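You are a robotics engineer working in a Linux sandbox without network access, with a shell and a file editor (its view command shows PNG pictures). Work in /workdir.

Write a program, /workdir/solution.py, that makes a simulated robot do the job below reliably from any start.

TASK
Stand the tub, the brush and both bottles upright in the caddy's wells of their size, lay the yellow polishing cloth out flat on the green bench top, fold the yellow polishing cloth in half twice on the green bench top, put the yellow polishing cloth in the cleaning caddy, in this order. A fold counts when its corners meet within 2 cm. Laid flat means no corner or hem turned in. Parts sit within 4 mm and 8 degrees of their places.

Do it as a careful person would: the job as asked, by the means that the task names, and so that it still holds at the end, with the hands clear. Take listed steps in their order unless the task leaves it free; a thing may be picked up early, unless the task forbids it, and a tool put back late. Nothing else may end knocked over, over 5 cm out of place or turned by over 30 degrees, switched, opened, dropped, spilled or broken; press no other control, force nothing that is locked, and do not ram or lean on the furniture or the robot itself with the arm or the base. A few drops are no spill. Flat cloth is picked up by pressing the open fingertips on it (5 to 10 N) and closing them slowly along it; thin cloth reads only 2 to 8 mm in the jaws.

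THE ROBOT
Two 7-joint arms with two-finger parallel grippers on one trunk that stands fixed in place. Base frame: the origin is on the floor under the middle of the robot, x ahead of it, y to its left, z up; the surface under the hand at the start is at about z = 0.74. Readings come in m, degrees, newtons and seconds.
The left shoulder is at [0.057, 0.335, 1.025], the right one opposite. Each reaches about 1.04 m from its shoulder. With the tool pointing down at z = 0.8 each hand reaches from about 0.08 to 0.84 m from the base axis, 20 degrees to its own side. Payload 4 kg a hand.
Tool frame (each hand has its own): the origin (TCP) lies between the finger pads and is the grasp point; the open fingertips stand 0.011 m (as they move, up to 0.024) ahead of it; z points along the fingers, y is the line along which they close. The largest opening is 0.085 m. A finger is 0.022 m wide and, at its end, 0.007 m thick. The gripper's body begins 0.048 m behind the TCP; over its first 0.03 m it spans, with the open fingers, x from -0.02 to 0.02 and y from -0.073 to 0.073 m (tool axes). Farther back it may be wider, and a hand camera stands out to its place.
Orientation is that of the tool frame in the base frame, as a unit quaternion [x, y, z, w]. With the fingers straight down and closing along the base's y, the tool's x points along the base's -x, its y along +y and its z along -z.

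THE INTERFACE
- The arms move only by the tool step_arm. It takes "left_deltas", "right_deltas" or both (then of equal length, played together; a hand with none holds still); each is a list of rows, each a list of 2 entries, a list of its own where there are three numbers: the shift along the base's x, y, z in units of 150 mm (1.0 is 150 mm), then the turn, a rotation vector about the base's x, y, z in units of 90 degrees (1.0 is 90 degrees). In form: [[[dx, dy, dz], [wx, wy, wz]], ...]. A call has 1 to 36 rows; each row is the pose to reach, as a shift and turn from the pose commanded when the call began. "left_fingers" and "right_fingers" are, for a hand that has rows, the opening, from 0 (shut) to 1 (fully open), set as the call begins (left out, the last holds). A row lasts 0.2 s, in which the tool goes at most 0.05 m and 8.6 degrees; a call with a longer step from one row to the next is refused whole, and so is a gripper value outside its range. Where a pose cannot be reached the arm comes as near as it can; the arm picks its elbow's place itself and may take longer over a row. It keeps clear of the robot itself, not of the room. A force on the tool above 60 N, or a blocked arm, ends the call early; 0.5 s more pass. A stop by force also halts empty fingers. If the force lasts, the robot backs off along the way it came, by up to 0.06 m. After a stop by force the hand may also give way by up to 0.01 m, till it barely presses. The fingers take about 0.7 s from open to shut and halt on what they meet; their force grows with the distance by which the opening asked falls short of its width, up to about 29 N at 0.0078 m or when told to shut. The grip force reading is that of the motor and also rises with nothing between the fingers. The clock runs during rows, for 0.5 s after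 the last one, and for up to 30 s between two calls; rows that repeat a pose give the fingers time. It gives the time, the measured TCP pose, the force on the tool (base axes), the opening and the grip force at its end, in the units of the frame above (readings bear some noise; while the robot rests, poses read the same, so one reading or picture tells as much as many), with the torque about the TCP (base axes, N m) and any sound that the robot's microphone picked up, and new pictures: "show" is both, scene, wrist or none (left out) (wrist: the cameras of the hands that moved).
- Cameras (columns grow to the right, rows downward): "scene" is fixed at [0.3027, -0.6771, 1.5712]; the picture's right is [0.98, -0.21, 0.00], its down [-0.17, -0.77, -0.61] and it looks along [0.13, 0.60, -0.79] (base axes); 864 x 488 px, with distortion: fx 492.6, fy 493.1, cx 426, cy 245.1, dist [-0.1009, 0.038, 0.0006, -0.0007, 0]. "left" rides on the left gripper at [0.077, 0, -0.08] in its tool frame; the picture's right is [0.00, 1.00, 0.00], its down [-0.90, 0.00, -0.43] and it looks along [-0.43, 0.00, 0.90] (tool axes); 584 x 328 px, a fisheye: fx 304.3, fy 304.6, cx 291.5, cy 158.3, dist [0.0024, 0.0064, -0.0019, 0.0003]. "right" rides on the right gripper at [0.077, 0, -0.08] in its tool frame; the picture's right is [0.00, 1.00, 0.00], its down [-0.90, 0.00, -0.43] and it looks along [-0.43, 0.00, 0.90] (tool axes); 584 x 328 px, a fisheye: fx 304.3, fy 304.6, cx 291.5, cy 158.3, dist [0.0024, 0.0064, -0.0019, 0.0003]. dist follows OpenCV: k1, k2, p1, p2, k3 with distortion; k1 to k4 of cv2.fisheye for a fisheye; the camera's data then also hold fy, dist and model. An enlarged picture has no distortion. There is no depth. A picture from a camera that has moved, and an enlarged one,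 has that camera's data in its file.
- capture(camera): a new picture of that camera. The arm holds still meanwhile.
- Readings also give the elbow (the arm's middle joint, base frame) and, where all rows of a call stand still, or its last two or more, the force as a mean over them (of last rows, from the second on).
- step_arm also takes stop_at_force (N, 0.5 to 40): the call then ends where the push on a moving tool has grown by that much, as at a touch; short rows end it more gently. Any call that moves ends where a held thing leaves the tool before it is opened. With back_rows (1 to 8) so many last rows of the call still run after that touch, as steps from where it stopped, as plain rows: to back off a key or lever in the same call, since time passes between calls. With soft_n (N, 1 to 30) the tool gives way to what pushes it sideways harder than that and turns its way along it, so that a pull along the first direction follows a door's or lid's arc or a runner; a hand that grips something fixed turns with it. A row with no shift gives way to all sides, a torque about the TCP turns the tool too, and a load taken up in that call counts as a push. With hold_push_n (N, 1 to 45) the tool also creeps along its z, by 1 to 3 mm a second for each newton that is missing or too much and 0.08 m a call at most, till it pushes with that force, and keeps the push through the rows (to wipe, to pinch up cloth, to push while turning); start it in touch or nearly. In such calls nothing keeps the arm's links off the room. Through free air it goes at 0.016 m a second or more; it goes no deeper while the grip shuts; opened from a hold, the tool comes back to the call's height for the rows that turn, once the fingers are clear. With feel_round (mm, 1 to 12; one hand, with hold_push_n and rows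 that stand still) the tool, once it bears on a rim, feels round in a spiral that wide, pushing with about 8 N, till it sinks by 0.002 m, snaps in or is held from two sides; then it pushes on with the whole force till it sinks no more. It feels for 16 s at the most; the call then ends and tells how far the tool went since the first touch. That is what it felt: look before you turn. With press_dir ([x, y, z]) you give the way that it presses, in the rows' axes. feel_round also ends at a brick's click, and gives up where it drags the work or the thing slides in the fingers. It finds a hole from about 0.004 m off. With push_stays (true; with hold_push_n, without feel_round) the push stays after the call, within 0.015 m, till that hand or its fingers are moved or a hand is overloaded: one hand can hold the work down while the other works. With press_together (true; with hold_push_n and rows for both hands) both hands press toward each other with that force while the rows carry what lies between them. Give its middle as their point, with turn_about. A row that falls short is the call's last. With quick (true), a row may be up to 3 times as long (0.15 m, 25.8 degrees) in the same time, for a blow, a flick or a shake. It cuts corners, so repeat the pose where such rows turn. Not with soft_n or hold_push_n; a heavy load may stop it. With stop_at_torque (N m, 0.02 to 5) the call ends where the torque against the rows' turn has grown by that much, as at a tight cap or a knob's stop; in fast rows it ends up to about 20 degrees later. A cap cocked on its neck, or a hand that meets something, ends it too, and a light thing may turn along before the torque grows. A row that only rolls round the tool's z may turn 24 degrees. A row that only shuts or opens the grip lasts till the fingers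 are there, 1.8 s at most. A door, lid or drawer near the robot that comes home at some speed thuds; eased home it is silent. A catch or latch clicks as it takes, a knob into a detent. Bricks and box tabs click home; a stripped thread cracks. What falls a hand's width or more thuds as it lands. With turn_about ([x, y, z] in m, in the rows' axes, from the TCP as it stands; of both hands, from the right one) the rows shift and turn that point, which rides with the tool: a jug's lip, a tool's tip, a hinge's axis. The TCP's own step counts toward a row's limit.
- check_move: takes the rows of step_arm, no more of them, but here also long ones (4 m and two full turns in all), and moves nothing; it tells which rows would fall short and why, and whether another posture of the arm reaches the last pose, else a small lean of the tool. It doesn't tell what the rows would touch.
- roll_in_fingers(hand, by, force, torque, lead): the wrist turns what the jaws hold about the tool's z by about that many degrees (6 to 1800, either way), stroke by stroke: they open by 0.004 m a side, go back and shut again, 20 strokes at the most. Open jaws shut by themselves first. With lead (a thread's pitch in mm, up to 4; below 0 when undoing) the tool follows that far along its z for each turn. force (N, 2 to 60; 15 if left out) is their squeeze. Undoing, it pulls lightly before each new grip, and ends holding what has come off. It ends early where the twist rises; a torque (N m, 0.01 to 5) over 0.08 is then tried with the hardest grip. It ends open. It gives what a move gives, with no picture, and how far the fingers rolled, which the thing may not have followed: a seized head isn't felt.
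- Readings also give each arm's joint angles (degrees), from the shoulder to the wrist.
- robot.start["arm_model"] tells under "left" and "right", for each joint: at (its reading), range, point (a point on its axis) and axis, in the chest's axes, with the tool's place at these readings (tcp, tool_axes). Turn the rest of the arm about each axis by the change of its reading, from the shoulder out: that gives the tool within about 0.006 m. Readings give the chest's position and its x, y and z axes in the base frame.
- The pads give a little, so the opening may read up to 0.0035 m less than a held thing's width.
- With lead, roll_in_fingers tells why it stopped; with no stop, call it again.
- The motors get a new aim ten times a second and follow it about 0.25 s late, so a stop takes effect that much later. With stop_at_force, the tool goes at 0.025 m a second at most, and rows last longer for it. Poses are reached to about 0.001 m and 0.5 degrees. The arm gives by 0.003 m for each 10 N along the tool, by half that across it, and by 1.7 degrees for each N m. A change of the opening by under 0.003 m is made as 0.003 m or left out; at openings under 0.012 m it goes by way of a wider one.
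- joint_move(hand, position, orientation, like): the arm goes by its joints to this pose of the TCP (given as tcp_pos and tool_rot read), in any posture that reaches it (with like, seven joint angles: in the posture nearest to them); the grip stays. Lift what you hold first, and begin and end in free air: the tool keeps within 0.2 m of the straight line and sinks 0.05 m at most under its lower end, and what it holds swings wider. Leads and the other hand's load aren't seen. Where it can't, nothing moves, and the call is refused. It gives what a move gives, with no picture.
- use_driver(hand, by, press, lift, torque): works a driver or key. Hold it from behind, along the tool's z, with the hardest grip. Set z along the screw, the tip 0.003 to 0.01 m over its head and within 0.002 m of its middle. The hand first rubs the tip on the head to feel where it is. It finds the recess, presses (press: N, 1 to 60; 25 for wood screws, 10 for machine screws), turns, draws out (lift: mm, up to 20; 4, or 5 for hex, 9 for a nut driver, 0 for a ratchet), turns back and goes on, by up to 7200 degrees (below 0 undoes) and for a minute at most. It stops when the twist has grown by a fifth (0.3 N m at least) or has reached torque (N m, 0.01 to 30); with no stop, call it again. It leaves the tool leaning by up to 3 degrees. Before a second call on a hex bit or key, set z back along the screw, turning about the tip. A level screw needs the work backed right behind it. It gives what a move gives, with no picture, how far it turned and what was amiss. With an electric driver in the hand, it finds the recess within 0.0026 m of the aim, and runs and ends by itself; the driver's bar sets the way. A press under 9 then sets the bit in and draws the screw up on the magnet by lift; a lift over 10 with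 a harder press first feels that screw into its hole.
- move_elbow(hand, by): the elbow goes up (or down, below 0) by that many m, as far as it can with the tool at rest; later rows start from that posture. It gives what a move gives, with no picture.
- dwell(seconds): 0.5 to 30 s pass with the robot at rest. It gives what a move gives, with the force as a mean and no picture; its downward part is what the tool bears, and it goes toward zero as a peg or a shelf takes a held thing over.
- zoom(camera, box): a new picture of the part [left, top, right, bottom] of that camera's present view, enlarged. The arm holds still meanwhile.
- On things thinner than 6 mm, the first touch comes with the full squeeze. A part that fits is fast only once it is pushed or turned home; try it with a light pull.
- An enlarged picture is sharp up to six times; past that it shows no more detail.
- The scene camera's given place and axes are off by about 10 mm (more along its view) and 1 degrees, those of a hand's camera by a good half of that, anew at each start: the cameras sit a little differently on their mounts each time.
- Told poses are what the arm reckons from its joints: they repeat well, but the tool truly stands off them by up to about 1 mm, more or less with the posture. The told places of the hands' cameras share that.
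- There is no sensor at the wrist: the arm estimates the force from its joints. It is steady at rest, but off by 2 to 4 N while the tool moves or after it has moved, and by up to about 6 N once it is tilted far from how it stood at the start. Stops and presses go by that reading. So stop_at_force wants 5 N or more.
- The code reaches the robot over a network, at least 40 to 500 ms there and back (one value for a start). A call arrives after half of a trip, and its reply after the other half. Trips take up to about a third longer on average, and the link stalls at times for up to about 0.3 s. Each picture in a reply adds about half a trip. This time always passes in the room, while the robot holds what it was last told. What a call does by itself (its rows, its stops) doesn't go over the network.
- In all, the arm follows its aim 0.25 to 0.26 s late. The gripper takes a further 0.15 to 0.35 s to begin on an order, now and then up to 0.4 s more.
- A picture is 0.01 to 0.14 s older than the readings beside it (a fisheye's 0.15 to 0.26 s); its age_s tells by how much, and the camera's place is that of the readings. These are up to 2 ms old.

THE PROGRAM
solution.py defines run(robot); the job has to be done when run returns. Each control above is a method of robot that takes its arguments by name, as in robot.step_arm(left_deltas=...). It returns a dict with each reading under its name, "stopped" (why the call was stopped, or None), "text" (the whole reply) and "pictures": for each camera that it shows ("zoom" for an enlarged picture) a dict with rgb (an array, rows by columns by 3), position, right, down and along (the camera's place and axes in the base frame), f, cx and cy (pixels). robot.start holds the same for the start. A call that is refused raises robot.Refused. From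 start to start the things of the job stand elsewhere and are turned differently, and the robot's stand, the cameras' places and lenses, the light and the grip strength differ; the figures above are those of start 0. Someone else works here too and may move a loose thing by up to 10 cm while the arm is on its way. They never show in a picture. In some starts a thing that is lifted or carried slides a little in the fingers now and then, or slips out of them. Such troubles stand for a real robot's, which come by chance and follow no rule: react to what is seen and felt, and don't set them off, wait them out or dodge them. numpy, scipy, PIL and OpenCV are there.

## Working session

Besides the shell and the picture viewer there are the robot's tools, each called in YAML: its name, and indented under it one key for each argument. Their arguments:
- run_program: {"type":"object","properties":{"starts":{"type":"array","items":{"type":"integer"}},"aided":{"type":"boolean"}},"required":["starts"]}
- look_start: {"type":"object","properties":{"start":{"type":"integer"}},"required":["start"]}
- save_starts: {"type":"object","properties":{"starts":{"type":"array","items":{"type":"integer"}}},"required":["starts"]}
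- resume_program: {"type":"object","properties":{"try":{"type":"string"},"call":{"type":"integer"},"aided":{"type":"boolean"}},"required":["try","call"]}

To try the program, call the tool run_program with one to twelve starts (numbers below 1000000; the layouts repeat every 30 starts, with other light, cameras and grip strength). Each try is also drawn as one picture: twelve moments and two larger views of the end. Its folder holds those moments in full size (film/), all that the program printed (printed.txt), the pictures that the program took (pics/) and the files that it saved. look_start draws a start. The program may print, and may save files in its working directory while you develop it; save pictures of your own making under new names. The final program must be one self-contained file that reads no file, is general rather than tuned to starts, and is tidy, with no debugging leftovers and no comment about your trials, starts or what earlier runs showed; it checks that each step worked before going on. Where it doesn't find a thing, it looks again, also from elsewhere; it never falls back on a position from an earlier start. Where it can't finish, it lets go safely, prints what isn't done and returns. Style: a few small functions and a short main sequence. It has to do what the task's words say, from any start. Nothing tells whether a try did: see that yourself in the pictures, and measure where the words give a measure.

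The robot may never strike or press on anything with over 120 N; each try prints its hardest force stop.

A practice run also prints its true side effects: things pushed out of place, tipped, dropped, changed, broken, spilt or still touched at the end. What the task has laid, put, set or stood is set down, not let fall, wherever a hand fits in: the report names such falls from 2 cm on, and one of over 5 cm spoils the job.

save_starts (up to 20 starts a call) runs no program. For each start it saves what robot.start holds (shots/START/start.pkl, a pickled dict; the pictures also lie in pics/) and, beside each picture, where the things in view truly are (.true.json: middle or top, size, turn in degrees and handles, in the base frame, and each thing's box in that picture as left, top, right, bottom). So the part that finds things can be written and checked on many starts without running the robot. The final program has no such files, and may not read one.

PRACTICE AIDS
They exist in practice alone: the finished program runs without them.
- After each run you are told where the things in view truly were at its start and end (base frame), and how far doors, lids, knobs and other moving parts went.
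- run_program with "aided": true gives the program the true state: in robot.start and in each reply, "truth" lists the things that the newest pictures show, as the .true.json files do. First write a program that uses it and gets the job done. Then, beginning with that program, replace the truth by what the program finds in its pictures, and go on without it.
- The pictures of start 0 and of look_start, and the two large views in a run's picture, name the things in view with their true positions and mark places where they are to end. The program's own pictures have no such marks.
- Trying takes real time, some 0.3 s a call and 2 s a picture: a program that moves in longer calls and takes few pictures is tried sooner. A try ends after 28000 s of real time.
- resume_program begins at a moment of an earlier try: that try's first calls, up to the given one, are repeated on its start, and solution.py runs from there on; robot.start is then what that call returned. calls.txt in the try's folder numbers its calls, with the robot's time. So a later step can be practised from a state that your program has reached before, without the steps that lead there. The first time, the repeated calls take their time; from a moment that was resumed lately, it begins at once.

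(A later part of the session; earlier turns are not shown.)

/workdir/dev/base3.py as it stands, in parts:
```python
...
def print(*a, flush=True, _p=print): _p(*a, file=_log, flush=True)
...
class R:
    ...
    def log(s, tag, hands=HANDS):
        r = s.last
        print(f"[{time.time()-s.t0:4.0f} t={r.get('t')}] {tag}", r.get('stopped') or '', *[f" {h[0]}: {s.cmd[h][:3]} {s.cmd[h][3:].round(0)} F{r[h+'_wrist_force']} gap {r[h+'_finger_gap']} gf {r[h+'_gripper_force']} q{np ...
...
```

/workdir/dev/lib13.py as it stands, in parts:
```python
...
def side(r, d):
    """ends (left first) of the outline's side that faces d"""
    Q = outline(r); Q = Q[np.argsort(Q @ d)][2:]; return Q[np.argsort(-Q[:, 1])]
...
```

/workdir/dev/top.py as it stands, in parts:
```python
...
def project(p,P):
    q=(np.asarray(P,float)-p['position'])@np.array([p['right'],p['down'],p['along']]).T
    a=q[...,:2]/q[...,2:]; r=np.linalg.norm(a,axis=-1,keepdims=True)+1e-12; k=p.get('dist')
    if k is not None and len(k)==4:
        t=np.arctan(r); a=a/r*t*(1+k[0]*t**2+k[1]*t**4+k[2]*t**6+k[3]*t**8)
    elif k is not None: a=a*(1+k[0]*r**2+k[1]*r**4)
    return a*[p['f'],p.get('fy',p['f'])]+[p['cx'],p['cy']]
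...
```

```bash
cd /workdir && cat > dev/colstat.py <<'E'
import sys,json,glob,pickle,numpy as np,cv2
sys.path.insert(0,'dev'); from top import project
out={}
def add(k,p,P):
    uv=project(p,np.array(P,float)); u,v=int(round(uv[0])),int(round(uv[1]))
    if 3<u<580 and 3<v<205: out.setdefault(k,[]).append(np.median(p['rgb'][v-1:v+2,u-1:u+2].reshape(-1,3),0))
for f in glob.glob('runs/014_start*/*.pkl'):
    d=pickle.load(open(f,'rb')); p=d['pic']
    if p['rgb'].shape[1]!=584 or not d['truth'] or 'lz' in f: continue
    for t in d['truth']:
        n=t['name']
        if 'cal_' in f or 'tray' in f:
            if n=='cleaning caddy' and 'top' in t:
                add('floor',p,t['top']); add('welltop',p,np.add(t['top'],[0.0,-.12,.024])); add('bench',p,np.add(t['top'],[0.0,-.22,0]))
            if n=='bottle tray': add('tray',p,np.add(t['centre'],[0.0,-.012,.0]))
            if 'tray' in f and n.split()[0] in('green','blue','red','orange') and 'centre' in t: add(n,p,np.add(t['centre'],[0,0,-.016]))
        if 'own_corners' in t and t['lies_open']>.95: add('cloth',p,t['centre'])
for k,v in out.items():
    v=np.array(v); h=cv2.cvtColor(v[None].astype(np.uint8),cv2.COLOR_RGB2HSV)[0]; h=h.astype(int); h[:,0]=(h[:,0]+20)%180-20
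    print(k,len(v),'rgb',np.median(v,0),'H',np.percentile(h[:,0],[2,50,98]),'S',np.percentile(h[:,1],[2,50,98]),'V',np.percentile(h[:,2],[2,50,98]),'g',np.percentile((v[:,1]-v[:,0])/(v[:,1]+v[:,0]),[2,50,98]).round(2))
E
python3 dev/colstat.py; python3 - <<'E'
import pickle,cv2,numpy as np
ims=[]
for s in (3,9,13,24):
    a=pickle.load(open(f'runs/014_start{s}/tray0.pkl','rb'))['pic']['rgb'][100:230,180:430,::-1]
    b=pickle.load(open(f'runs/014_start{s}/cal_l2.pkl','rb'))['pic']['rgb'][20:290,220:350,::-1]
    ims.append(np.hstack([a,np.rot90(b)]))
cv2.imwrite('pics/v.png',cv2.resize(np.vstack(ims),None,fx=2,fy=2,interpolation=cv2.INTER_CUBIC))
E
```

```text
floor 83 rgb [99. 90. 82.] H [11.   14.   22.36] S [19.92 40.   55.08] V [ 79.56  99.   136.72] g [-0.06 -0.04 -0.01]
welltop 108 rgb [111.  101.5  93. ] H [ 9.14 14.   20.  ] S [17.28 46.   56.86] V [ 79.7  111.   151.72] g [-0.06 -0.05 -0.02]
bench 96 rgb [143.  164.5 125. ] H [41.9 46.  57. ] S [47. 60. 68.] V [140.8 164.5 234.1] g [0.05 0.07 0.1 ]
tray 65 rgb [199. 179. 154.] H [ 15.    16.   110.44] S [ 13.52  63.   152.44] V [123.12 199.   255.  ] g [-0.08 -0.05  0.26]
green swab tub 12 rgb [ 69.5 113.   74. ] H [57.   61.5  65.78] S [ 80.88  97.   110.9 ] V [ 82.22 113.   154.68] g [0.17 0.23 0.28]
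blue screen spray 24 rgb [ 56.   86.  123.5] H [ 18.46 106.   108.  ] S [ 55.52 140.   160.62] V [ 99.46 123.5  188.02] g [-0.04  0.22  0.29]
red keyboard brush 24 rgb [142.5  63.   50.5] H [ 3.46 11.5  17.54] S [ 62.3  96.5 180. ] V [ 35.38 142.5  225.04] g [-0.44 -0.13 -0.06]
orange dropper bottle 24 rgb [176.5 104.5  43.5] H [11.   12.   20.62] S [ 47.68 199.   222.  ] V [149.   176.5  247.48] g [-0.35 -0.29 -0.03]
cloth 12 rgb [234.5 181.5  53. ] H [21. 21. 23.] S [177.98 197.5  201.78] V [181.96 234.5  255.  ] g [-0.13 -0.12 -0.08]
```

View /workdir/pics/v.png

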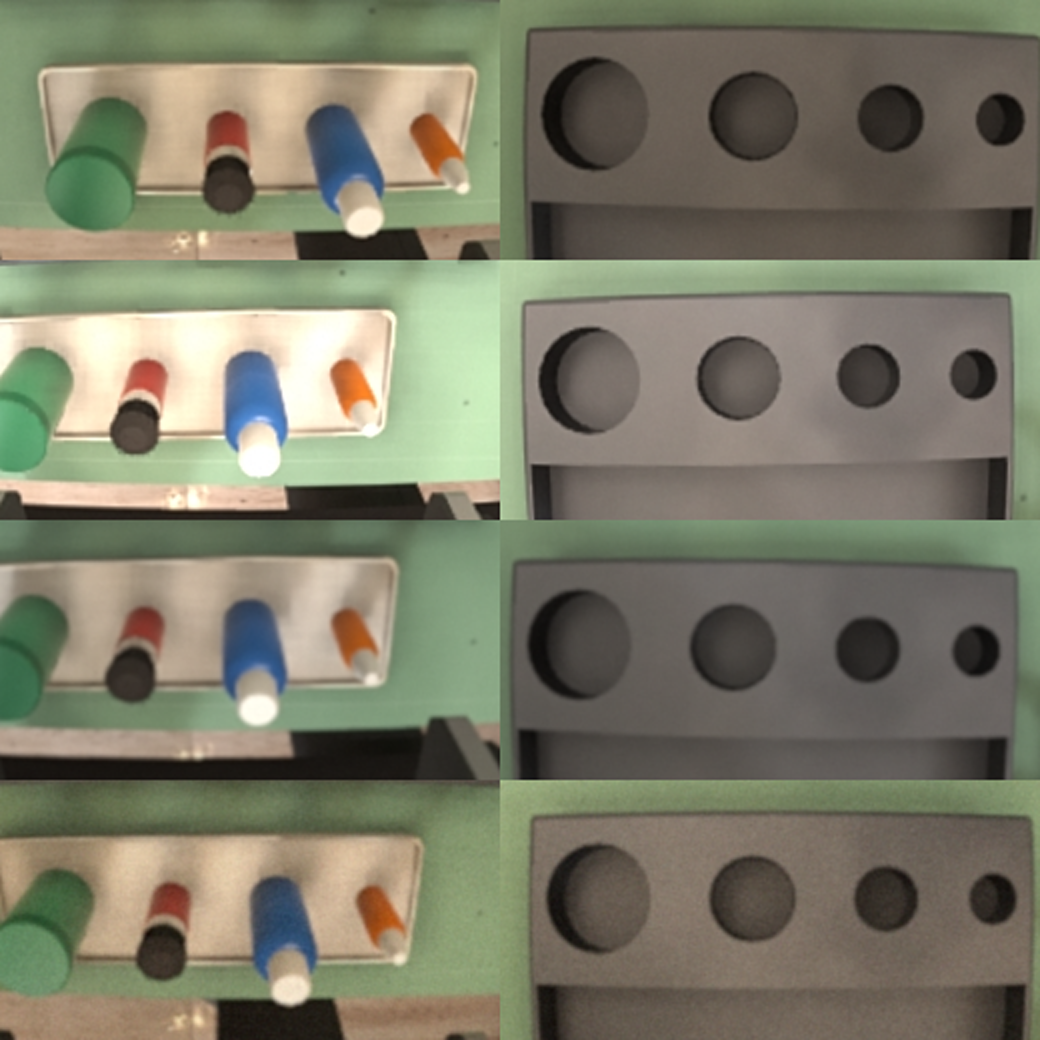

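```bash
mkdir -p /workdir/src && cd /workdir && cat > src/a_head.py <<'E'
"""Stow four items in the caddy's wells, then spread, fold and stow the polishing cloth."""
from itertools import combinations
from typing import NamedTuple

import cv2
import numpy as np
from scipy.optimize import least_squares
from scipy.spatial.transform import Rotation


class Item(NamedTuple):
    name: str
    radius: float
    height: float
    body: float         # height of the coloured part
    hue: float          # OpenCV hue of the coloured part
    saturation: float   # least saturation of the coloured part


TUB = Item("tub", 0.022, 0.072, 0.072, 63, 85)
SPRAY = Item("spray bottle", 0.016, 0.096, 0.072, 106, 90)
BRUSH = Item("brush", 0.0125, 0.073, 0.042, 3, 125)
DROPPER = Item("dropper bottle", 0.010, 0.070, 0.046, 12, 165)
ITEMS = (TUB, DROPPER, BRUSH, SPRAY)  # the tallest goes last, so that it is in no one's way

BENCH = 0.74                    # height of the bench top
FLOOR = BENCH + 0.004           # floor of the tray, the wells and the compartment
RIM = BENCH + 0.028             # top of the caddy
CADDY = np.array([0.216, 0.292])  # along and across the row of wells
PLAY = 0.003                    # by which a well's radius exceeds its item's
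SIDE = 0.31                     # of the square cloth
BENCH_RGB = np.array([143.0, 165.0, 125.0])

HANDS = ("left", "right")
SHOULDER = {"left": np.array([0.057, 0.335, 1.025]), "right": np.array([0.057, -0.335, 1.025])}
OPEN = 0.085                    # largest opening of the jaws
TIP = 0.024                     # from the TCP to the shut fingertips


class Trouble(Exception):
    """A step did not work."""


# ---------------------------------------------------------------- plane geometry

def unit(degrees):
    return np.array([np.cos(np.radians(degrees)), np.sin(np.radians(degrees))])


def azimuth(v):
    return np.degrees(np.arctan2(v[1], v[0]))


def norm(v):
    return np.linalg.norm(v, axis=-1)


def direction(v):
    return v / norm(v)


def across(v):
    return np.array([-v[1], v[0]])


def nearest(angle, to, period=180):
    return (angle - to + period / 2) % period - period / 2 + to


E
cat > src/b_pic.py <<'E'
# ---------------------------------------------------------------- pictures

class Picture:
    """A hand camera's picture, colour-balanced on the bench, with its mount's error taken out."""

    FINGER_ROW = 205  # the fingers show from this row down

    def __init__(self, raw, mount=np.zeros(6), gap=OPEN):
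        self.raw = raw
        told = np.array([raw["right"], raw["down"], raw["along"]]).T
        self.position = raw["position"] + told @ mount[:3]
        self.axes = told @ Rotation.from_rotvec(mount[3:]).as_matrix()
        self.matrix = np.array([[raw["f"], 0, raw["cx"]], [0, raw["fy"], raw["cy"]], [0, 0, 1]])
        self.dist = np.array(raw["dist"], float)
        self.gap = gap

    @cached_property
    def rgb(self):
        rgb = cv2.GaussianBlur(self.raw["rgb"], (0, 0), 0.7)
        hsv = cv2.cvtColor(rgb, cv2.COLOR_RGB2HSV)
        bench = cv2.inRange(hsv, (33, 30, 90), (68, 90, 255)) > 0
        gain = BENCH_RGB / np.median(rgb[bench], axis=0) if bench.sum() > 2000 else 1
        return (rgb * gain).astype(np.float32)

    @cached_property
    def hsv(self):
        return cv2.cvtColor(self.rgb, cv2.COLOR_RGB2HSV) * np.float32([0.5, 255, 1])

    @cached_property
    def clear(self):
        """1 where the fingers hide nothing."""
        rows, columns = np.indices(self.rgb.shape[:2])
        between = np.abs(columns - self.raw["cx"]) < 2400 * self.gap / 2 - 14
        return ((rows < self.FINGER_ROW) | between).astype(np.float32)

    def pixel(self, points):
        q = (points - self.position) @ self.axes
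        off = norm(q[..., :2]) + 1e-12
        angle = np.arctan2(off, q[..., 2])
        bent = angle * (1 + sum(k * angle ** (2 * n + 2) for n, k in enumerate(self.dist)))
        return q[..., :2] * (bent / off)[..., None] * np.diag(self.matrix)[:2] + self.matrix[:2, 2]

    def ray(self, pixels):
        pixels = np.asarray(pixels, float)
        flat = cv2.fisheye.undistortPoints(pixels.reshape(-1, 1, 2), self.matrix, self.dist)[:, 0]
        return (np.c_[flat, np.ones(len(flat))] @ self.axes.T).reshape(*pixels.shape[:-1], 3)

    def on_level(self, pixels, z):
        ray = self.ray(pixels)
        return self.position[:2] + ray[..., :2] * (z - self.position[2]) / ray[..., 2:]

    def sample(self, image, xy, z):
        """The image's values at a 2-D array of points on the level z."""
        uv = self.pixel(np.dstack([xy, np.full(xy.shape[:2], z)])).astype(np.float32)
        return cv2.remap(image, uv[..., 0], uv[..., 1], cv2.INTER_LINEAR)


def grid(centre, half, step):
    """Points of a square patch: rows run along x, columns along y."""
    ticks = np.arange(-round(half / step), round(half / step) + 1) * step
    return np.dstack(np.meshgrid(ticks, ticks, indexing="ij")) + centre


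def peak(scores):
    return np.unravel_index(np.argmax(scores), scores.shape)


def find_caddy(picture):
    """Centre and turn of the dark rectangle of the caddy's size, or None."""
    red, green = picture.rgb[..., 0], picture.rgb[..., 1]
    dark = (green < 1.04 * red + 3) & (green < 140) & (picture.hsv[..., 1] < 90)
    bench = (green > 1.07 * red) & (green > 90)
    points = grid(np.array([0.5, 0.1]), 0.5, 0.004)
    dark, bench = (picture.sample(m * picture.clear, points, RIM) for m in (dark, bench))
    best = (0, None, None)
    for turn in np.arange(-90, 90, 2.0):
        local = np.abs(grid(0, 0.21, 0.004) @ np.array([unit(turn), unit(turn + 90)]).T)
        outside = (local - CADDY / 2).max(axis=2)
        body, border = np.float32(outside < 0), np.float32((outside > 0) & (outside < 0.02))
        scores = cv2.filter2D(dark - bench, -1, body / body.sum())
        scores += cv2.filter2D(bench - dark, -1, border / border.sum()) / 2
        if scores.max() > best[0]:
            best = (scores.max(), points[peak(scores)], turn)
    return best[1:] if best[0] > 0.8 else None


def find_well(picture, radius, near, reach):
    """Centre of the dark disc of this radius within reach of a point, and how clear it is."""
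    shade = np.log(picture.rgb.mean(axis=2) + 10)
    spokes = np.array([unit(a) for a in range(0, 360, 10)])

    def at(image, centres, radii):
        points = centres[:, None, None] + spokes[:, None] * radii[:, None]
        return picture.sample(image, points.reshape(len(centres), -1, 2), RIM).reshape(points.shape[:3])

    centres = grid(near, reach, 0.001).reshape(-1, 2)
    ring = radius + np.array([-0.0015, 0.002])
    step = np.diff(at(shade, centres, ring))[..., 0] * (at(picture.clear, centres, ring).min(axis=2) > 0.99)
    scores = np.clip(step, -0.15, 0.15).mean(axis=1) / 0.15
    centre = centres[np.argmax(scores)]

    radii = radius + np.arange(-0.004, 0.004, 0.0002)
    slope = np.diff(at(np.exp(shade), centre[None], radii)[0])
    edge = np.clip(slope - slope.max(axis=1, keepdims=True) / 2, 0, None) + 1e-9
    rim = centre + spokes * (edge @ (radii[1:] - 0.0001) / edge.sum(axis=1))[:, None]
    weight = np.clip(step[np.argmax(scores)] / 0.15, 0, 1)
    fit = least_squares(lambda p: weight * (norm(rim - p[:2]) - p[2]), [*centre, radius], loss="cauchy", f_scale=0.0004)
    return fit.x[:2], scores.max()


def find_wells(picture, centre, turn):
    """The wells of a caddy with this centre and turn, by item, or None. They line one short side."""
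    def along(side):
        row = centre + unit(turn + 90) * side * (CADDY[1] / 2 - 0.036)
        spots = [row + unit(turn) * s for s in np.arange(-0.09, 0.091, 0.02)]
        return {item: max((find_well(picture, item.radius + PLAY, spot, 0.011) for spot in spots), key=lambda w: w[1])
                for item in ITEMS}

    wells = max(along(-1), along(1), key=lambda found: sum(w[1] for w in found.values()))
    if min(w[1] for w in wells.values()) > 0.55:
        return {item: w[0] for item, w in wells.items()}


def fit_mount(sightings):
    """The camera mount's error and the wells' places that agree best with (picture, item, pixel) sightings."""
    def misfit(p):
        wells = dict(zip(ITEMS, p[6:].reshape(-1, 2)))
        errors = [Picture(raw, p[:6]).pixel(np.r_[wells[item], RIM]) - pixel for raw, item, pixel in sightings]
        return np.r_[np.ravel(errors) / 0.3, p[:3] / 0.005, p[3:6] / 0.01]

    guess = {item: Picture(raw).on_level(pixel, RIM) for raw, item, pixel in sightings}
    fit = least_squares(misfit, np.r_[np.zeros(6), np.ravel([guess[item] for item in ITEMS])], loss="soft_l1", x_scale=0.01)
    return fit.x[:6], dict(zip(ITEMS, fit.x[6:].reshape(-1, 2))), 0.3 * np.abs(fit.fun[:-6]).max()


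E
sed -i 's/^from itertools import combinations/from functools import cached_property\nfrom itertools import combinations/' src/a_head.py
cat > dev/t_cal.py <<'E'
import pickle,time,sys
exec(open('src/a_head.py').read()+open('src/b_pic.py').read())
np.set_printoptions(precision=1,suppress=True,linewidth=200)
M={}
for s in (3,5,6,7,8,9,11,13,24,15,4,23):
    L=lambda n: pickle.load(open(f'runs/014_start{s}/{n}.pkl','rb'))
    d=L('cal_l0'); t0=time.time(); p=Picture(d['pic']); c=find_caddy(p); t1=time.time()
    T=[t for t in d['truth'] if t['name']=='cleaning caddy' and 'centre' in t][0]
    w=find_wells(p,*c); t2=time.time()
    print(s,'caddy',(c[0]-T['centre'][:2])*1000,c[1],T['yaw']+90,'t %.1f %.1f'%(t1-t0,t2-t1),w is not None)
    for hand,names in (('left',['cal_l0','cal_l1','cal_l3','cal_l2']),('right',['cal_r1','cal_r3','cal_r4'])):
        S=[];sc=[]
        for n in names:
            d=L(n);p=Picture(d['pic'])
            for it in ITEMS:
                xy,score=find_well(p,it.radius+PLAY,w[it],.018); sc.append(score)
                if score>.55: S.append((d['pic'],it,p.pixel(np.r_[xy,RIM])))
        T=[t for t in d['truth'] if t['name']=='cleaning caddy' and 'centre' in t][0]
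        m,W,res=fit_mount(S); M[s,hand]=m; a=T['yaw']+90
        print('  ',hand,len(S),'min %.2f'%min(sc),'res %.2f'%res,m[:3]*1000,np.degrees(m[3:]),np.ravel([(W[i]-T['centre'][:2])@np.array([unit(a),unit(a+90)]).T for i in ITEMS])*1000)
pickle.dump(M,open('dev/mounts014.pkl','wb'))
E
python3 dev/t_cal.py
```

```text
3 caddy [ 3. -2.] 0.0 -1.0 t 1.0 1.7 True
   left 15 min 0.43 res 0.77 [-1.  -2.2  3.1] [-0.7 -0.1  0.2] [  76.5 -110.4  -43.  -110.7   11.7 -110.4   11.7 -110.5]
   right 9 min 0.47 res 0.19 [ 0.8  3.  -4.6] [-0.6 -0.3 -0. ] [  74.1 -111.   -42.5 -111.    10.7 -111.    10.8 -111. ]
5 caddy [1. 2.] 0.0 0.0 t 0.8 1.3 True
   left 13 min 0.44 res 0.51 [ 0.6  0.2 -9.8] [-0.4  0.1  0. ] [  75.1 -110.1  -43.2 -109.5   11.1 -109.7   11.1 -109.7]
   right 12 min 0.70 res 0.12 [ 0.3 -2.3 -0.6] [0.2 0.3 0. ] [  75.9 -109.5  -43.  -109.8   11.4 -109.7   11.4 -109.7]
6 caddy [-1.  4.] 0.0 0.0 t 0.8 1.3 True
   left 16 min 0.82 res 0.36 [ 1.2 -0.2  2.9] [-0.3  0.6 -0.6] [  75.8 -109.3  -42.6 -110.5   11.6 -110.    11.6 -110. ]
   right 12 min 0.79 res 0.24 [-3.1  2.   3.1] [ 0.7 -0.2  0. ] [  75.5 -108.4  -42.2 -109.    11.5 -108.7   11.5 -108.7]
7 caddy [12.  0.] 0.0 2.0 t 0.8 1.3 True
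   left 12 min 0.48 res 0.21 [-0.9  5.8 -8.5] [-0.6  0.2 -0.1] [  75.2 -109.1  -42.2 -110.5   11.5 -110.1   11.5 -110.2]
   right 10 min 0.48 res 0.19 [-0.7 -1.2 -3.6] [-0.1 -0.  -0. ] [  75.4 -110.9  -41.4 -111.    12.  -111.    12.  -111. ]
8 caddy [-12.   6.] 0.0 0.0 t 0.8 1.4 True
   left 16 min 0.66 res 0.36 [ 4.  -6.6  2.7] [0.3 0.5 0. ] [  76.3 -110.3  -41.7 -110.7   12.2 -110.5   12.2 -110.5]
   right 11 min 0.47 res 1.80 [-1.8  1.8  2.9] [-0.1 -0.2  0.1] [  76.3 -111.7  -39.4 -111.7   11.7 -111.3   11.7 -111.3]
9 caddy [2. 3.] 0.0 2.0 t 0.7 1.5 True
   left 12 min 0.45 res 1.08 [-1.5 -2.7 -8. ] [-0.6  0.3 -0.2] [  74.5 -110.3  -43.3 -109.    10.5 -109.6   10.4 -109.9]Traceback (most recent call last):
  File "/workdir/dev/t_cal.py", line 19, in <module>
    m,W,res=fit_mount(S); M[s,hand]=m; a=T['yaw']+90
            ~~~~~~~~~^^^
  File "<string>", line 202, in fit_mount
KeyError: Item(name='tub', radius=0.022, height=0.072, body=0.072, hue=63, saturation=85)
```

```bash
cd /workdir && cat > dev/t_rad.py <<'E'
import pickle
src=open('src/a_head.py').read()+open('src/b_pic.py').read()
exec(src.replace('return fit.x[:2], scores.max()','return fit.x, scores.max()'))
np.set_printoptions(precision=2,suppress=True,linewidth=200)
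for s in (5,6):
    for n in ('cal_l1','cal_l3','cal_r1'):
        d=pickle.load(open(f'runs/014_start{s}/{n}.pkl','rb')); p=Picture(d['pic'])
        T=[t for t in d['truth'] if t['name']=='cleaning caddy' and 'centre' in t][0]
        out=[]
        for x,rs in ((.076,(.022,.023,.024,.025)),(.0115,(.017,.018,.019)),(-.0425,(.013,.014,.015)),(-.086,(.010,.011,.012))):
            f,sc=max((find_well(p,r,np.add(T['centre'][:2],[x,-.11]),.012) for r in rs),key=lambda w:w[1]); out+=[*(f[:2]-T['centre'][:2])*1000,f[2]*1000,sc]
        print(s,n,np.array(out))
d=pickle.load(open('runs/014_start6/tray0.pkl','rb')); p=Picture(d['pic'])
ims=[]
for t in d['truth']:
    if t['name'].split()[0] in('green','red','blue','orange') and 'centre' in t:
        c=np.array(t['centre']); v=direction(p.position[:2]-c[:2]); e=across(v)
        a,z=np.meshgrid(np.arange(-.035,.035,.00025),np.arange(.86,.72,-.00025))
        uv=p.pixel(np.dstack([c[0]+e[0]*a,c[1]+e[1]*a,z])).astype(np.float32); im=cv2.remap(d['pic']['rgb'][...,::-1],uv[...,0],uv[...,1],cv2.INTER_CUBIC)
        for k in range(0,560,40): im[k,::8]=0
        for k in range(20,280,40): im[::8,k]=0
        ims.append(im)
cv2.imwrite('pics/v.png',np.hstack(ims))
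E
python3 dev/t_rad.py
```

```text
5 cal_l1 [  74.19 -111.94   22.03    1.     12.04 -111.71   16.8     1.    -40.17 -111.61   12.81    1.    -84.71 -111.59   10.35    1.  ]
5 cal_l3 [  71.09 -107.47   21.85    1.      9.33 -107.11   16.58    1.    -42.87 -106.89   12.75    1.    -87.52 -106.74   10.27    1.  ]
5 cal_r1 [  74.02 -112.62   22.82    1.      9.63 -112.83   17.42    1.    -44.52 -112.97   13.3     1.    -90.79 -113.08   10.69    1.  ]
6 cal_l1 [  80.68 -110.9    23.13    1.     15.53 -111.01   17.55    1.    -39.35 -111.07   13.44    1.    -86.11 -111.25   10.87    1.  ]
6 cal_l3 [  72.66 -109.12   23.05    1.      7.67 -109.01   17.48    1.    -47.15 -109.     13.41    1.    -94.04 -108.96   10.81    1.  ]
6 cal_r1 [  80.66 -109.23   23.15    1.     15.58 -109.51   17.55    1.    -38.91 -109.76   13.44    1.    -85.19 -109.98   10.82    1.  ]
```

View /workdir/pics/v.png

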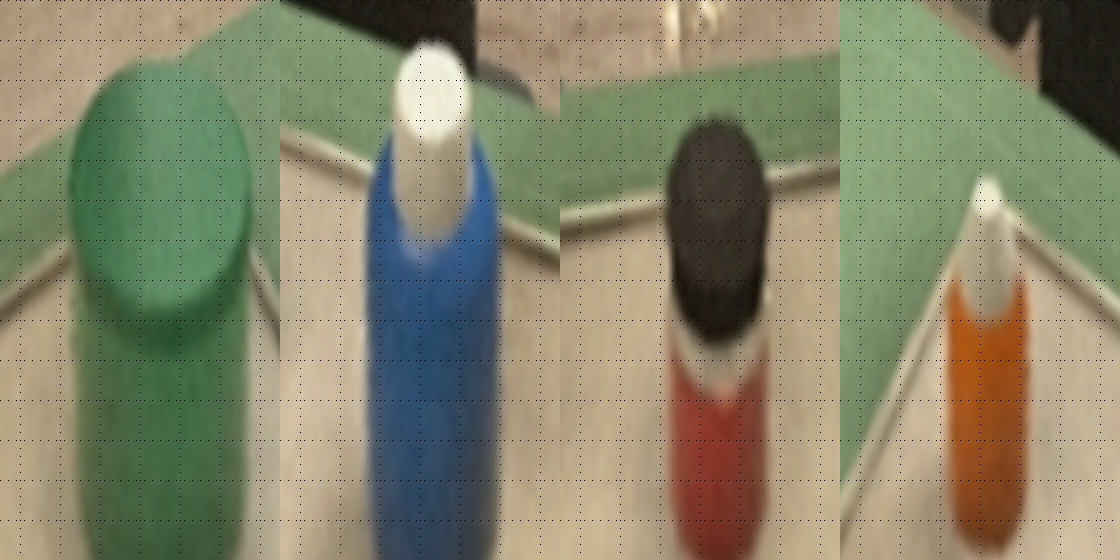

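```bash
cd /workdir
python3 - <<'E'
s=open('src/a_head.py').read()
s=s.replace('Item("tub", 0.022,','Item("tub", 0.0216,').replace('"spray bottle", 0.016,','"spray bottle", 0.0162,').replace('"brush", 0.0125,','"brush", 0.0121,').replace('"dropper bottle", 0.010,','"dropper bottle", 0.0097,').replace('PLAY = 0.003 ','PLAY = 0.0011')
open('src/a_head.py','w').write(s)
s=open('src/b_pic.py').read()
s=s.replace('ring = radius + np.array([-0.0015, 0.002])','ring = radius + np.array([-0.0012, 0.0015])').replace('np.arange(-0.004, 0.004, 0.0002)','np.arange(-0.003, 0.003, 0.0002)')
s+='''def largest_blob(mask):
    count, labels, stats, _ = cv2.connectedComponentsWithStats(mask.astype(np.uint8))
    return labels == (1 + np.argmax(stats[1:, cv2.CC_STAT_AREA]) if count > 1 else -1)


def silhouette(picture, item, foot, axis=(0, 0, 1)):
    """Mask of the item's coloured part, were its foot there and its axis that way."""
    turn = Rotation.align_vectors([axis], [(0, 0, 1)])[0]
    rims = [(*(item.radius * unit(a)), z) for a in range(0, 360, 20) for z in (0, item.body)]
    hull = cv2.convexHull(np.int32(picture.pixel(foot + turn.apply(rims)) * 16))
    return cv2.fillConvexPoly(np.zeros(picture.clear.shape, np.uint8), hull, 1, shift=4) > 0


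def item_mask(picture, item):
    hue, saturation, value = np.moveaxis(picture.hsv, 2, 0)
    tolerance = 12 if item.hue > 30 else 4.5
    mask = (np.abs(nearest(hue, item.hue) - item.hue) < tolerance) & (saturation > item.saturation) & (value > 45)
    mask = cv2.morphologyEx(np.uint8(mask * picture.clear), cv2.MORPH_OPEN, np.ones((3, 3)))
    return largest_blob(mask)


def spot_item(picture, item):
    """Rough place of the item, or None."""
    rows, columns = np.nonzero(item_mask(picture, item))
    if len(rows) > 25:
        xy = picture.on_level([columns.mean(), rows.mean()], FLOOR + item.body / 2)
        expected = (2 * item.radius * picture.raw["f"] / norm(picture.position - np.r_[xy, FLOOR])) ** 2
        return xy if len(rows) > 0.25 * expected else None


def sight_item(picture, item, near, low=FLOOR + 0.008):
    """The vertical plane through the camera and a standing item's axis, as (normal, offset)."""
    normal = across(direction(near - picture.position[:2]))
    offsets = np.arange(-0.04, 0.04, 0.0001)
    line = (near + offsets[:, None] * normal)[None]
    profile = np.mean([picture.sample(picture.rgb, line, z)[0] for z in low + np.arange(0, 0.025, 0.002)], axis=0)
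    chroma = np.log(profile + 20)
    chroma -= 0.7 * chroma.mean(axis=1, keepdims=True)
    edge = norm(np.gradient(cv2.GaussianBlur(chroma, (1, 0), 0, sigmaY=5), axis=0))
    half = round(item.radius / 0.0001)
    pairs = np.sqrt(edge[:-2 * half] * edge[2 * half:]) * (np.abs(offsets[half:-half]) < 0.008)
    middle = np.argmax(pairs) + half
    flanks = [at - 10 + np.argmax(edge[at - 10:at + 11]) for at in (middle - half, middle + half)]
    return normal, normal @ near + offsets[flanks].mean()


def overlap(picture, item, foot, axis=(0, 0, 1)):
    seen, model = item_mask(picture, item), silhouette(picture, item, foot, axis)
    return (seen & model).sum() / max((seen | model).sum(), 1)


'''
open('src/b_pic.py','w').write(s)
E
python3 dev/t_cal.py 2>&1 | grep -v caddy | cut -c1-150
cat > dev/t_item.py <<'E'
import pickle
exec(open('src/a_head.py').read()+open('src/b_pic.py').read())
np.set_printoptions(precision=1,suppress=True,linewidth=200)
M=pickle.load(open('dev/mounts014.pkl','rb')); ims=[]
for s in (3,5,6,7,8,9,11,13,24,15,4,23):
    D=[pickle.load(open(f'runs/014_start{s}/{n}.pkl','rb')) for n in ('cal_l0','tray0','tray1')]; P=[Picture(d['pic'],M[s,'left']) for d in D]
    out=[]
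    for it in ITEMS:
        T=np.array([t for t in D[1]['truth'] if it.name.split()[0] in t['name']][0]['centre'][:2])
        a=spot_item(P[0],it); b=[spot_item(p,it) for p in P[1:]]
        if a is None or b[0] is None or b[1] is None: out.append('NONE'); continue
        L=[sight_item(p,it,x) for p,x in zip(P[1:],b)]; xy=np.linalg.solve([l[0] for l in L],[l[1] for l in L])
        out.append(f"{norm(a-T)*1000:.0f} {(xy-T)*1000} {overlap(P[1],it,np.r_[xy,FLOOR]):.2f} {overlap(P[2],it,np.r_[xy,FLOOR]):.2f}")
    print(s,' | '.join(out))
    im=P[1].raw['rgb'][...,::-1].copy()
    for it in ITEMS: cv2.drawContours(im,cv2.findContours(np.uint8(item_mask(P[1],it)),0,1)[0],-1,(255,0,255),1)
    ims.append(cv2.resize(im[100:230,150:430],None,fx=1.5,fy=1.5))
cv2.imwrite('pics/v.png',np.vstack([np.hstack(ims[i:i+3]) for i in range(0,12,3)]))
E
python3 dev/t_item.py
```

```text
   left 16 min 0.95 res 0.83 [-1.3 -1.7  5.9] [-0.6 -0.   0.2] [  75.7 -110.3  -88.7 -110.8  -42.5 -110.7   11.5 -110.5]
   right 12 min 1.00 res 0.18 [ 1.2  3.  -9.3] [-0.6 -0.3 -0.2] [  75.  -110.6  -89.5 -111.2  -43.3 -111.    10.9 -110.8]
   left 16 min 0.92 res 0.52 [ 0.1  0.4 -8.1] [-0.4  0.3 -0.1] [  75.1 -109.8  -89.1 -109.5  -43.  -109.6   11.  -109.6]
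   right 12 min 0.98 res 0.27 [ 0.1 -2.3 -0.1] [ 0.2  0.3 -0.1] [  75.7 -109.4  -89.2 -110.   -43.  -109.9   11.3 -109.7]
   left 16 min 0.92 res 0.43 [1.5 0.3 4. ] [-0.2  0.5 -0.5] [  75.5 -109.5  -88.6 -110.9  -42.4 -110.4   11.6 -110. ]
   right 12 min 1.00 res 0.26 [-3.2  2.1  2.9] [ 0.7 -0.2  0.1] [  75.5 -108.5  -88.1 -109.   -42.3 -108.9   11.6 -108.7]
   left 16 min 0.94 res 0.25 [ -0.5   6.  -10.9] [-0.6  0.2 -0. ] [  75.9 -109.9  -88.8 -110.7  -42.5 -110.4   11.7 -110.2]
   right 12 min 1.00 res 0.13 [-0.7 -1.3 -6. ] [-0.1 -0.   0. ] [  76.  -111.   -87.7 -110.8  -41.8 -110.9   12.1 -110.9]
   left 16 min 0.98 res 0.55 [ 4.5 -6.5  2.7] [0.3 0.4 0.2] [  76.3 -110.4  -87.8 -110.6  -41.8 -110.6   12.2 -110.6]
   right 12 min 0.98 res 0.34 [-1.3  1.  -9.2] [-0.2 -0.4  0.2] [  75.6 -110.5  -86.8 -111.6  -41.2 -111.3   12.2 -110.9]
   left 16 min 0.91 res 1.13 [-1.8 -3.6 -8.6] [-0.8  0.4 -0.6] [  74.6 -109.7  -89.3 -109.3  -43.2 -109.4   10.7 -109.5]
   right 12 min 0.98 res 0.23 [ -1.8   5.5 -13.9] [-0.1  0.5 -0.1] [  75.2 -109.1  -88.7 -108.9  -42.8 -108.9   11.1 -109. ]
   left 16 min 0.98 res 0.28 [-1.7 -2.  -6.5] [-0.1  0.3 -0.2] [  74.7 -109.3  -88.5 -110.1  -42.7 -109.9   11.  -109.6]
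   right 12 min 1.00 res 0.23 [ 1.6 -9.3 -2.3] [-1.   0.1  0.1] [  77.4 -108.8  -87.4 -110.5  -41.1 -110.    13.1 -109.5]
   left 16 min 0.90 res 1.11 [ 2.2  3.1 -0.5] [-0.9  0.4 -0.6] [  75.4 -109.2  -88.4 -112.1  -42.3 -111.2   11.6 -110.3]
   right 12 min 1.00 res 0.24 [-6.6 -1.4 -2. ] [-1.   0.6 -0.1] [  74.5 -109.4  -89.3 -109.   -43.3 -109.1   10.7 -109.3]
   left 16 min 0.94 res 0.79 [-0.7 -3.6 -1.8] [-0.1 -0.2 -0.5] [  74.7 -110.9  -89.2 -109.6  -43.1 -109.9   10.8 -110.3]
   right 12 min 1.00 res 0.25 [ 1.8  0.6 -3.7] [-0.7  0.4 -0.5] [  75.6 -111.9  -88.4 -111.9  -42.5 -111.9   11.5 -111.9]
   left 16 min 0.98 res 0.16 [ 3.4  6.4 -2.2] [-0.1  0.1 -0.1] [  76.9 -110.7  -87.7 -110.4  -41.5 -110.4   12.6 -110.6]
   right 12 min 1.00 res 0.28 [-2.8  2.1 -2. ] [ 0.4  0.1 -0.1] [  75.7 -110.6  -88.7 -110.   -42.6 -110.2   11.5 -110.4]
   left 16 min 0.97 res 0.34 [ -0.3  -4.1 -11. ] [0.  0.7 0.4] [  76.5 -110.4  -87.1 -110.8  -41.2 -110.7   12.6 -110.5]
   right 12 min 1.00 res 0.22 [1.  2.1 1.3] [ 0.2 -0.1 -0. ] [  76.1 -110.9  -88.2 -111.2  -42.1 -111.1   12.  -111. ]
   left 16 min 0.91 res 0.32 [ 10.    2.9 -14.5] [ 0.2 -0.1 -0.2] [  75.5 -109.5  -87.4 -109.7  -41.7 -109.6   11.9 -109.5]
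   right 12 min 0.81 res 0.26 [-2.5  2.8 17.9] [-0.1 -0.5 -0.2] [  75.4 -109.8  -89.5 -108.8  -43.1 -109.1   11.2 -109.3]
3 13 [-3.1  1. ] 0.56 0.65 | NONE | NONE | NONE
5 NONE | NONE | NONE | NONE
6 8 [-1.6 -0.2] 0.36 0.63 | NONE | NONE | NONE
7 14 [-0.5 -0.3] 0.48 0.55 | 3 [1.2 0.6] 0.50 0.23 | NONE | 4 [0.6 0.4] 0.41 0.33
8 18 [-0.1 -0.3] 0.43 0.82 | NONE | NONE | NONE
9 10 [-1.1  0.8] 0.71 0.74 | NONE | NONE | 6 [-0.8  0.5] 0.46 0.41
11 12 [-1.8  1.1] 0.22 0.63 | NONE | NONE | NONE
13 12 [-4.2 -0.4] 0.67 0.69 | NONE | NONE | NONE
24 4 [-0.9  1.2] 0.25 0.56 | 4 [-1.8 -0.6] 0.50 0.32 | NONE | 3 [-1.5 -0.1] 0.45 0.41
15 NONE | 5 [-32.4 -26.9] 0.00 0.00 | NONE | 4 [0.1 0.1] 0.42 0.32
4 NONE | 7 [-111.3  -69.5] 0.00 0.00 | NONE | 3 [-0.3 -0. ] 0.48 0.41
23 NONE | NONE | NONE | 5 [-1.4 -0.4] 0.42 0.33
```

View /workdir/pics/v.png

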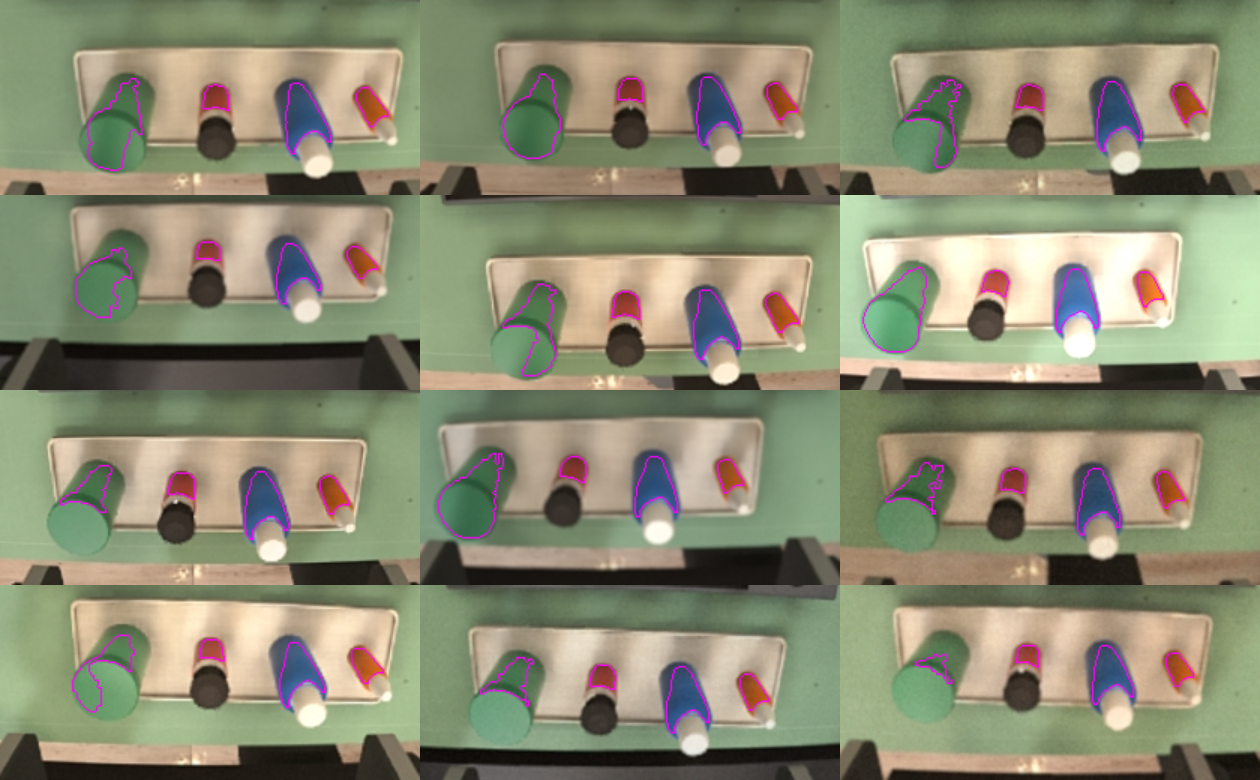

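```bash
cd /workdir && python3 - <<'E'
s=open('src/a_head.py').read()
a=s.index('    hue: float'); b=s.index('ITEMS = ')
s=s[:a]+'''

TUB = Item("tub", 0.0216, 0.072, 0.072)
SPRAY = Item("spray bottle", 0.0162, 0.096, 0.072)
BRUSH = Item("brush", 0.0121, 0.073, 0.042)
DROPPER = Item("dropper bottle", 0.0097, 0.070, 0.046)
'''+s[b:]
s=s.replace('''BENCH_RGB = np.array([143.0, 165.0, 125.0])
''','''COLOURS = {"bench": (143, 165, 125), "grey": (105, 98, 90), "wood": (150, 115, 85), "cloth": (215, 165, 55),
           TUB.name: (78, 115, 80), SPRAY.name: (70, 92, 115), BRUSH.name: (142, 66, 54), DROPPER.name: (180, 106, 46)}
''')
open('src/a_head.py','w').write(s)
s=open('src/b_pic.py').read()
s=s.replace('gain = BENCH_RGB / np','gain = COLOURS["bench"] / np')
a=s.index('    @cached_property\n    def hsv'); b=s.index('    @cached_property\n    def clear')
s=s[:a]+'''    @cached_property
    def labels(self):
        tints = np.diff(np.log(self.rgb + 8))[:, :, None] - np.diff(np.log(np.array(list(COLOURS.values())) + 8))
        return norm(tints).argmin(axis=2)

    def mask(self, colour):
        """1 where that is the nearest of the known colours."""
        return (self.labels == list(COLOURS).index(colour)) * self.clear

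'''+s[b:]
a=s.index('    red, green = picture.rgb'); b=s.index('    best = (0, None, None)')
s=s[:a]+'''    points = grid(np.array([0.5, 0.1]), 0.5, 0.004)
    dark = picture.sample(picture.mask("grey") * (picture.rgb[..., 1] < 140), points, RIM)
    bench = picture.sample(picture.mask("bench"), points, RIM)
'''+s[b:]
a=s.index('    hue, saturation, value'); b=s.index('def spot_item')
s=s[:a]+'''    return largest_blob(cv2.morphologyEx(picture.mask(item.name), cv2.MORPH_OPEN, np.ones((3, 3))))


'''+s[b:]
open('src/b_pic.py','w').write(s)
E
cat > dev/labels.py <<'E'
import pickle,sys
exec(open('src/a_head.py').read()+open('src/b_pic.py').read())
pal=np.uint8([(200,230,200),(128,128,128),(60,90,130),(0,255,255),(0,160,0),(255,0,0),(0,0,255),(0,140,255)])
ims=[]
for f in sys.argv[2:]:
    d=pickle.load(open(f,'rb')); p=Picture(d.get('pic',d)); im=pal[p.labels]; im[p.clear==0]//=2; ims.append(cv2.resize(im,None,fx=.7,fy=.7,interpolation=cv2.INTER_AREA))
c=int(sys.argv[1])
while len(ims)%c: ims.append(ims[0]*0)
cv2.imwrite('pics/v.png',np.vstack([np.hstack(ims[i:i+c]) for i in range(0,len(ims),c)]))
E
python3 dev/labels.py 3 $(for s in 3 9 13 24 4 23; do echo runs/014_start$s/tray0.pkl;done) $(for s in 3 9 13 24 4 23; do echo runs/014_start$s/cal_l0.pkl;done)
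```

```text
(no output)
```

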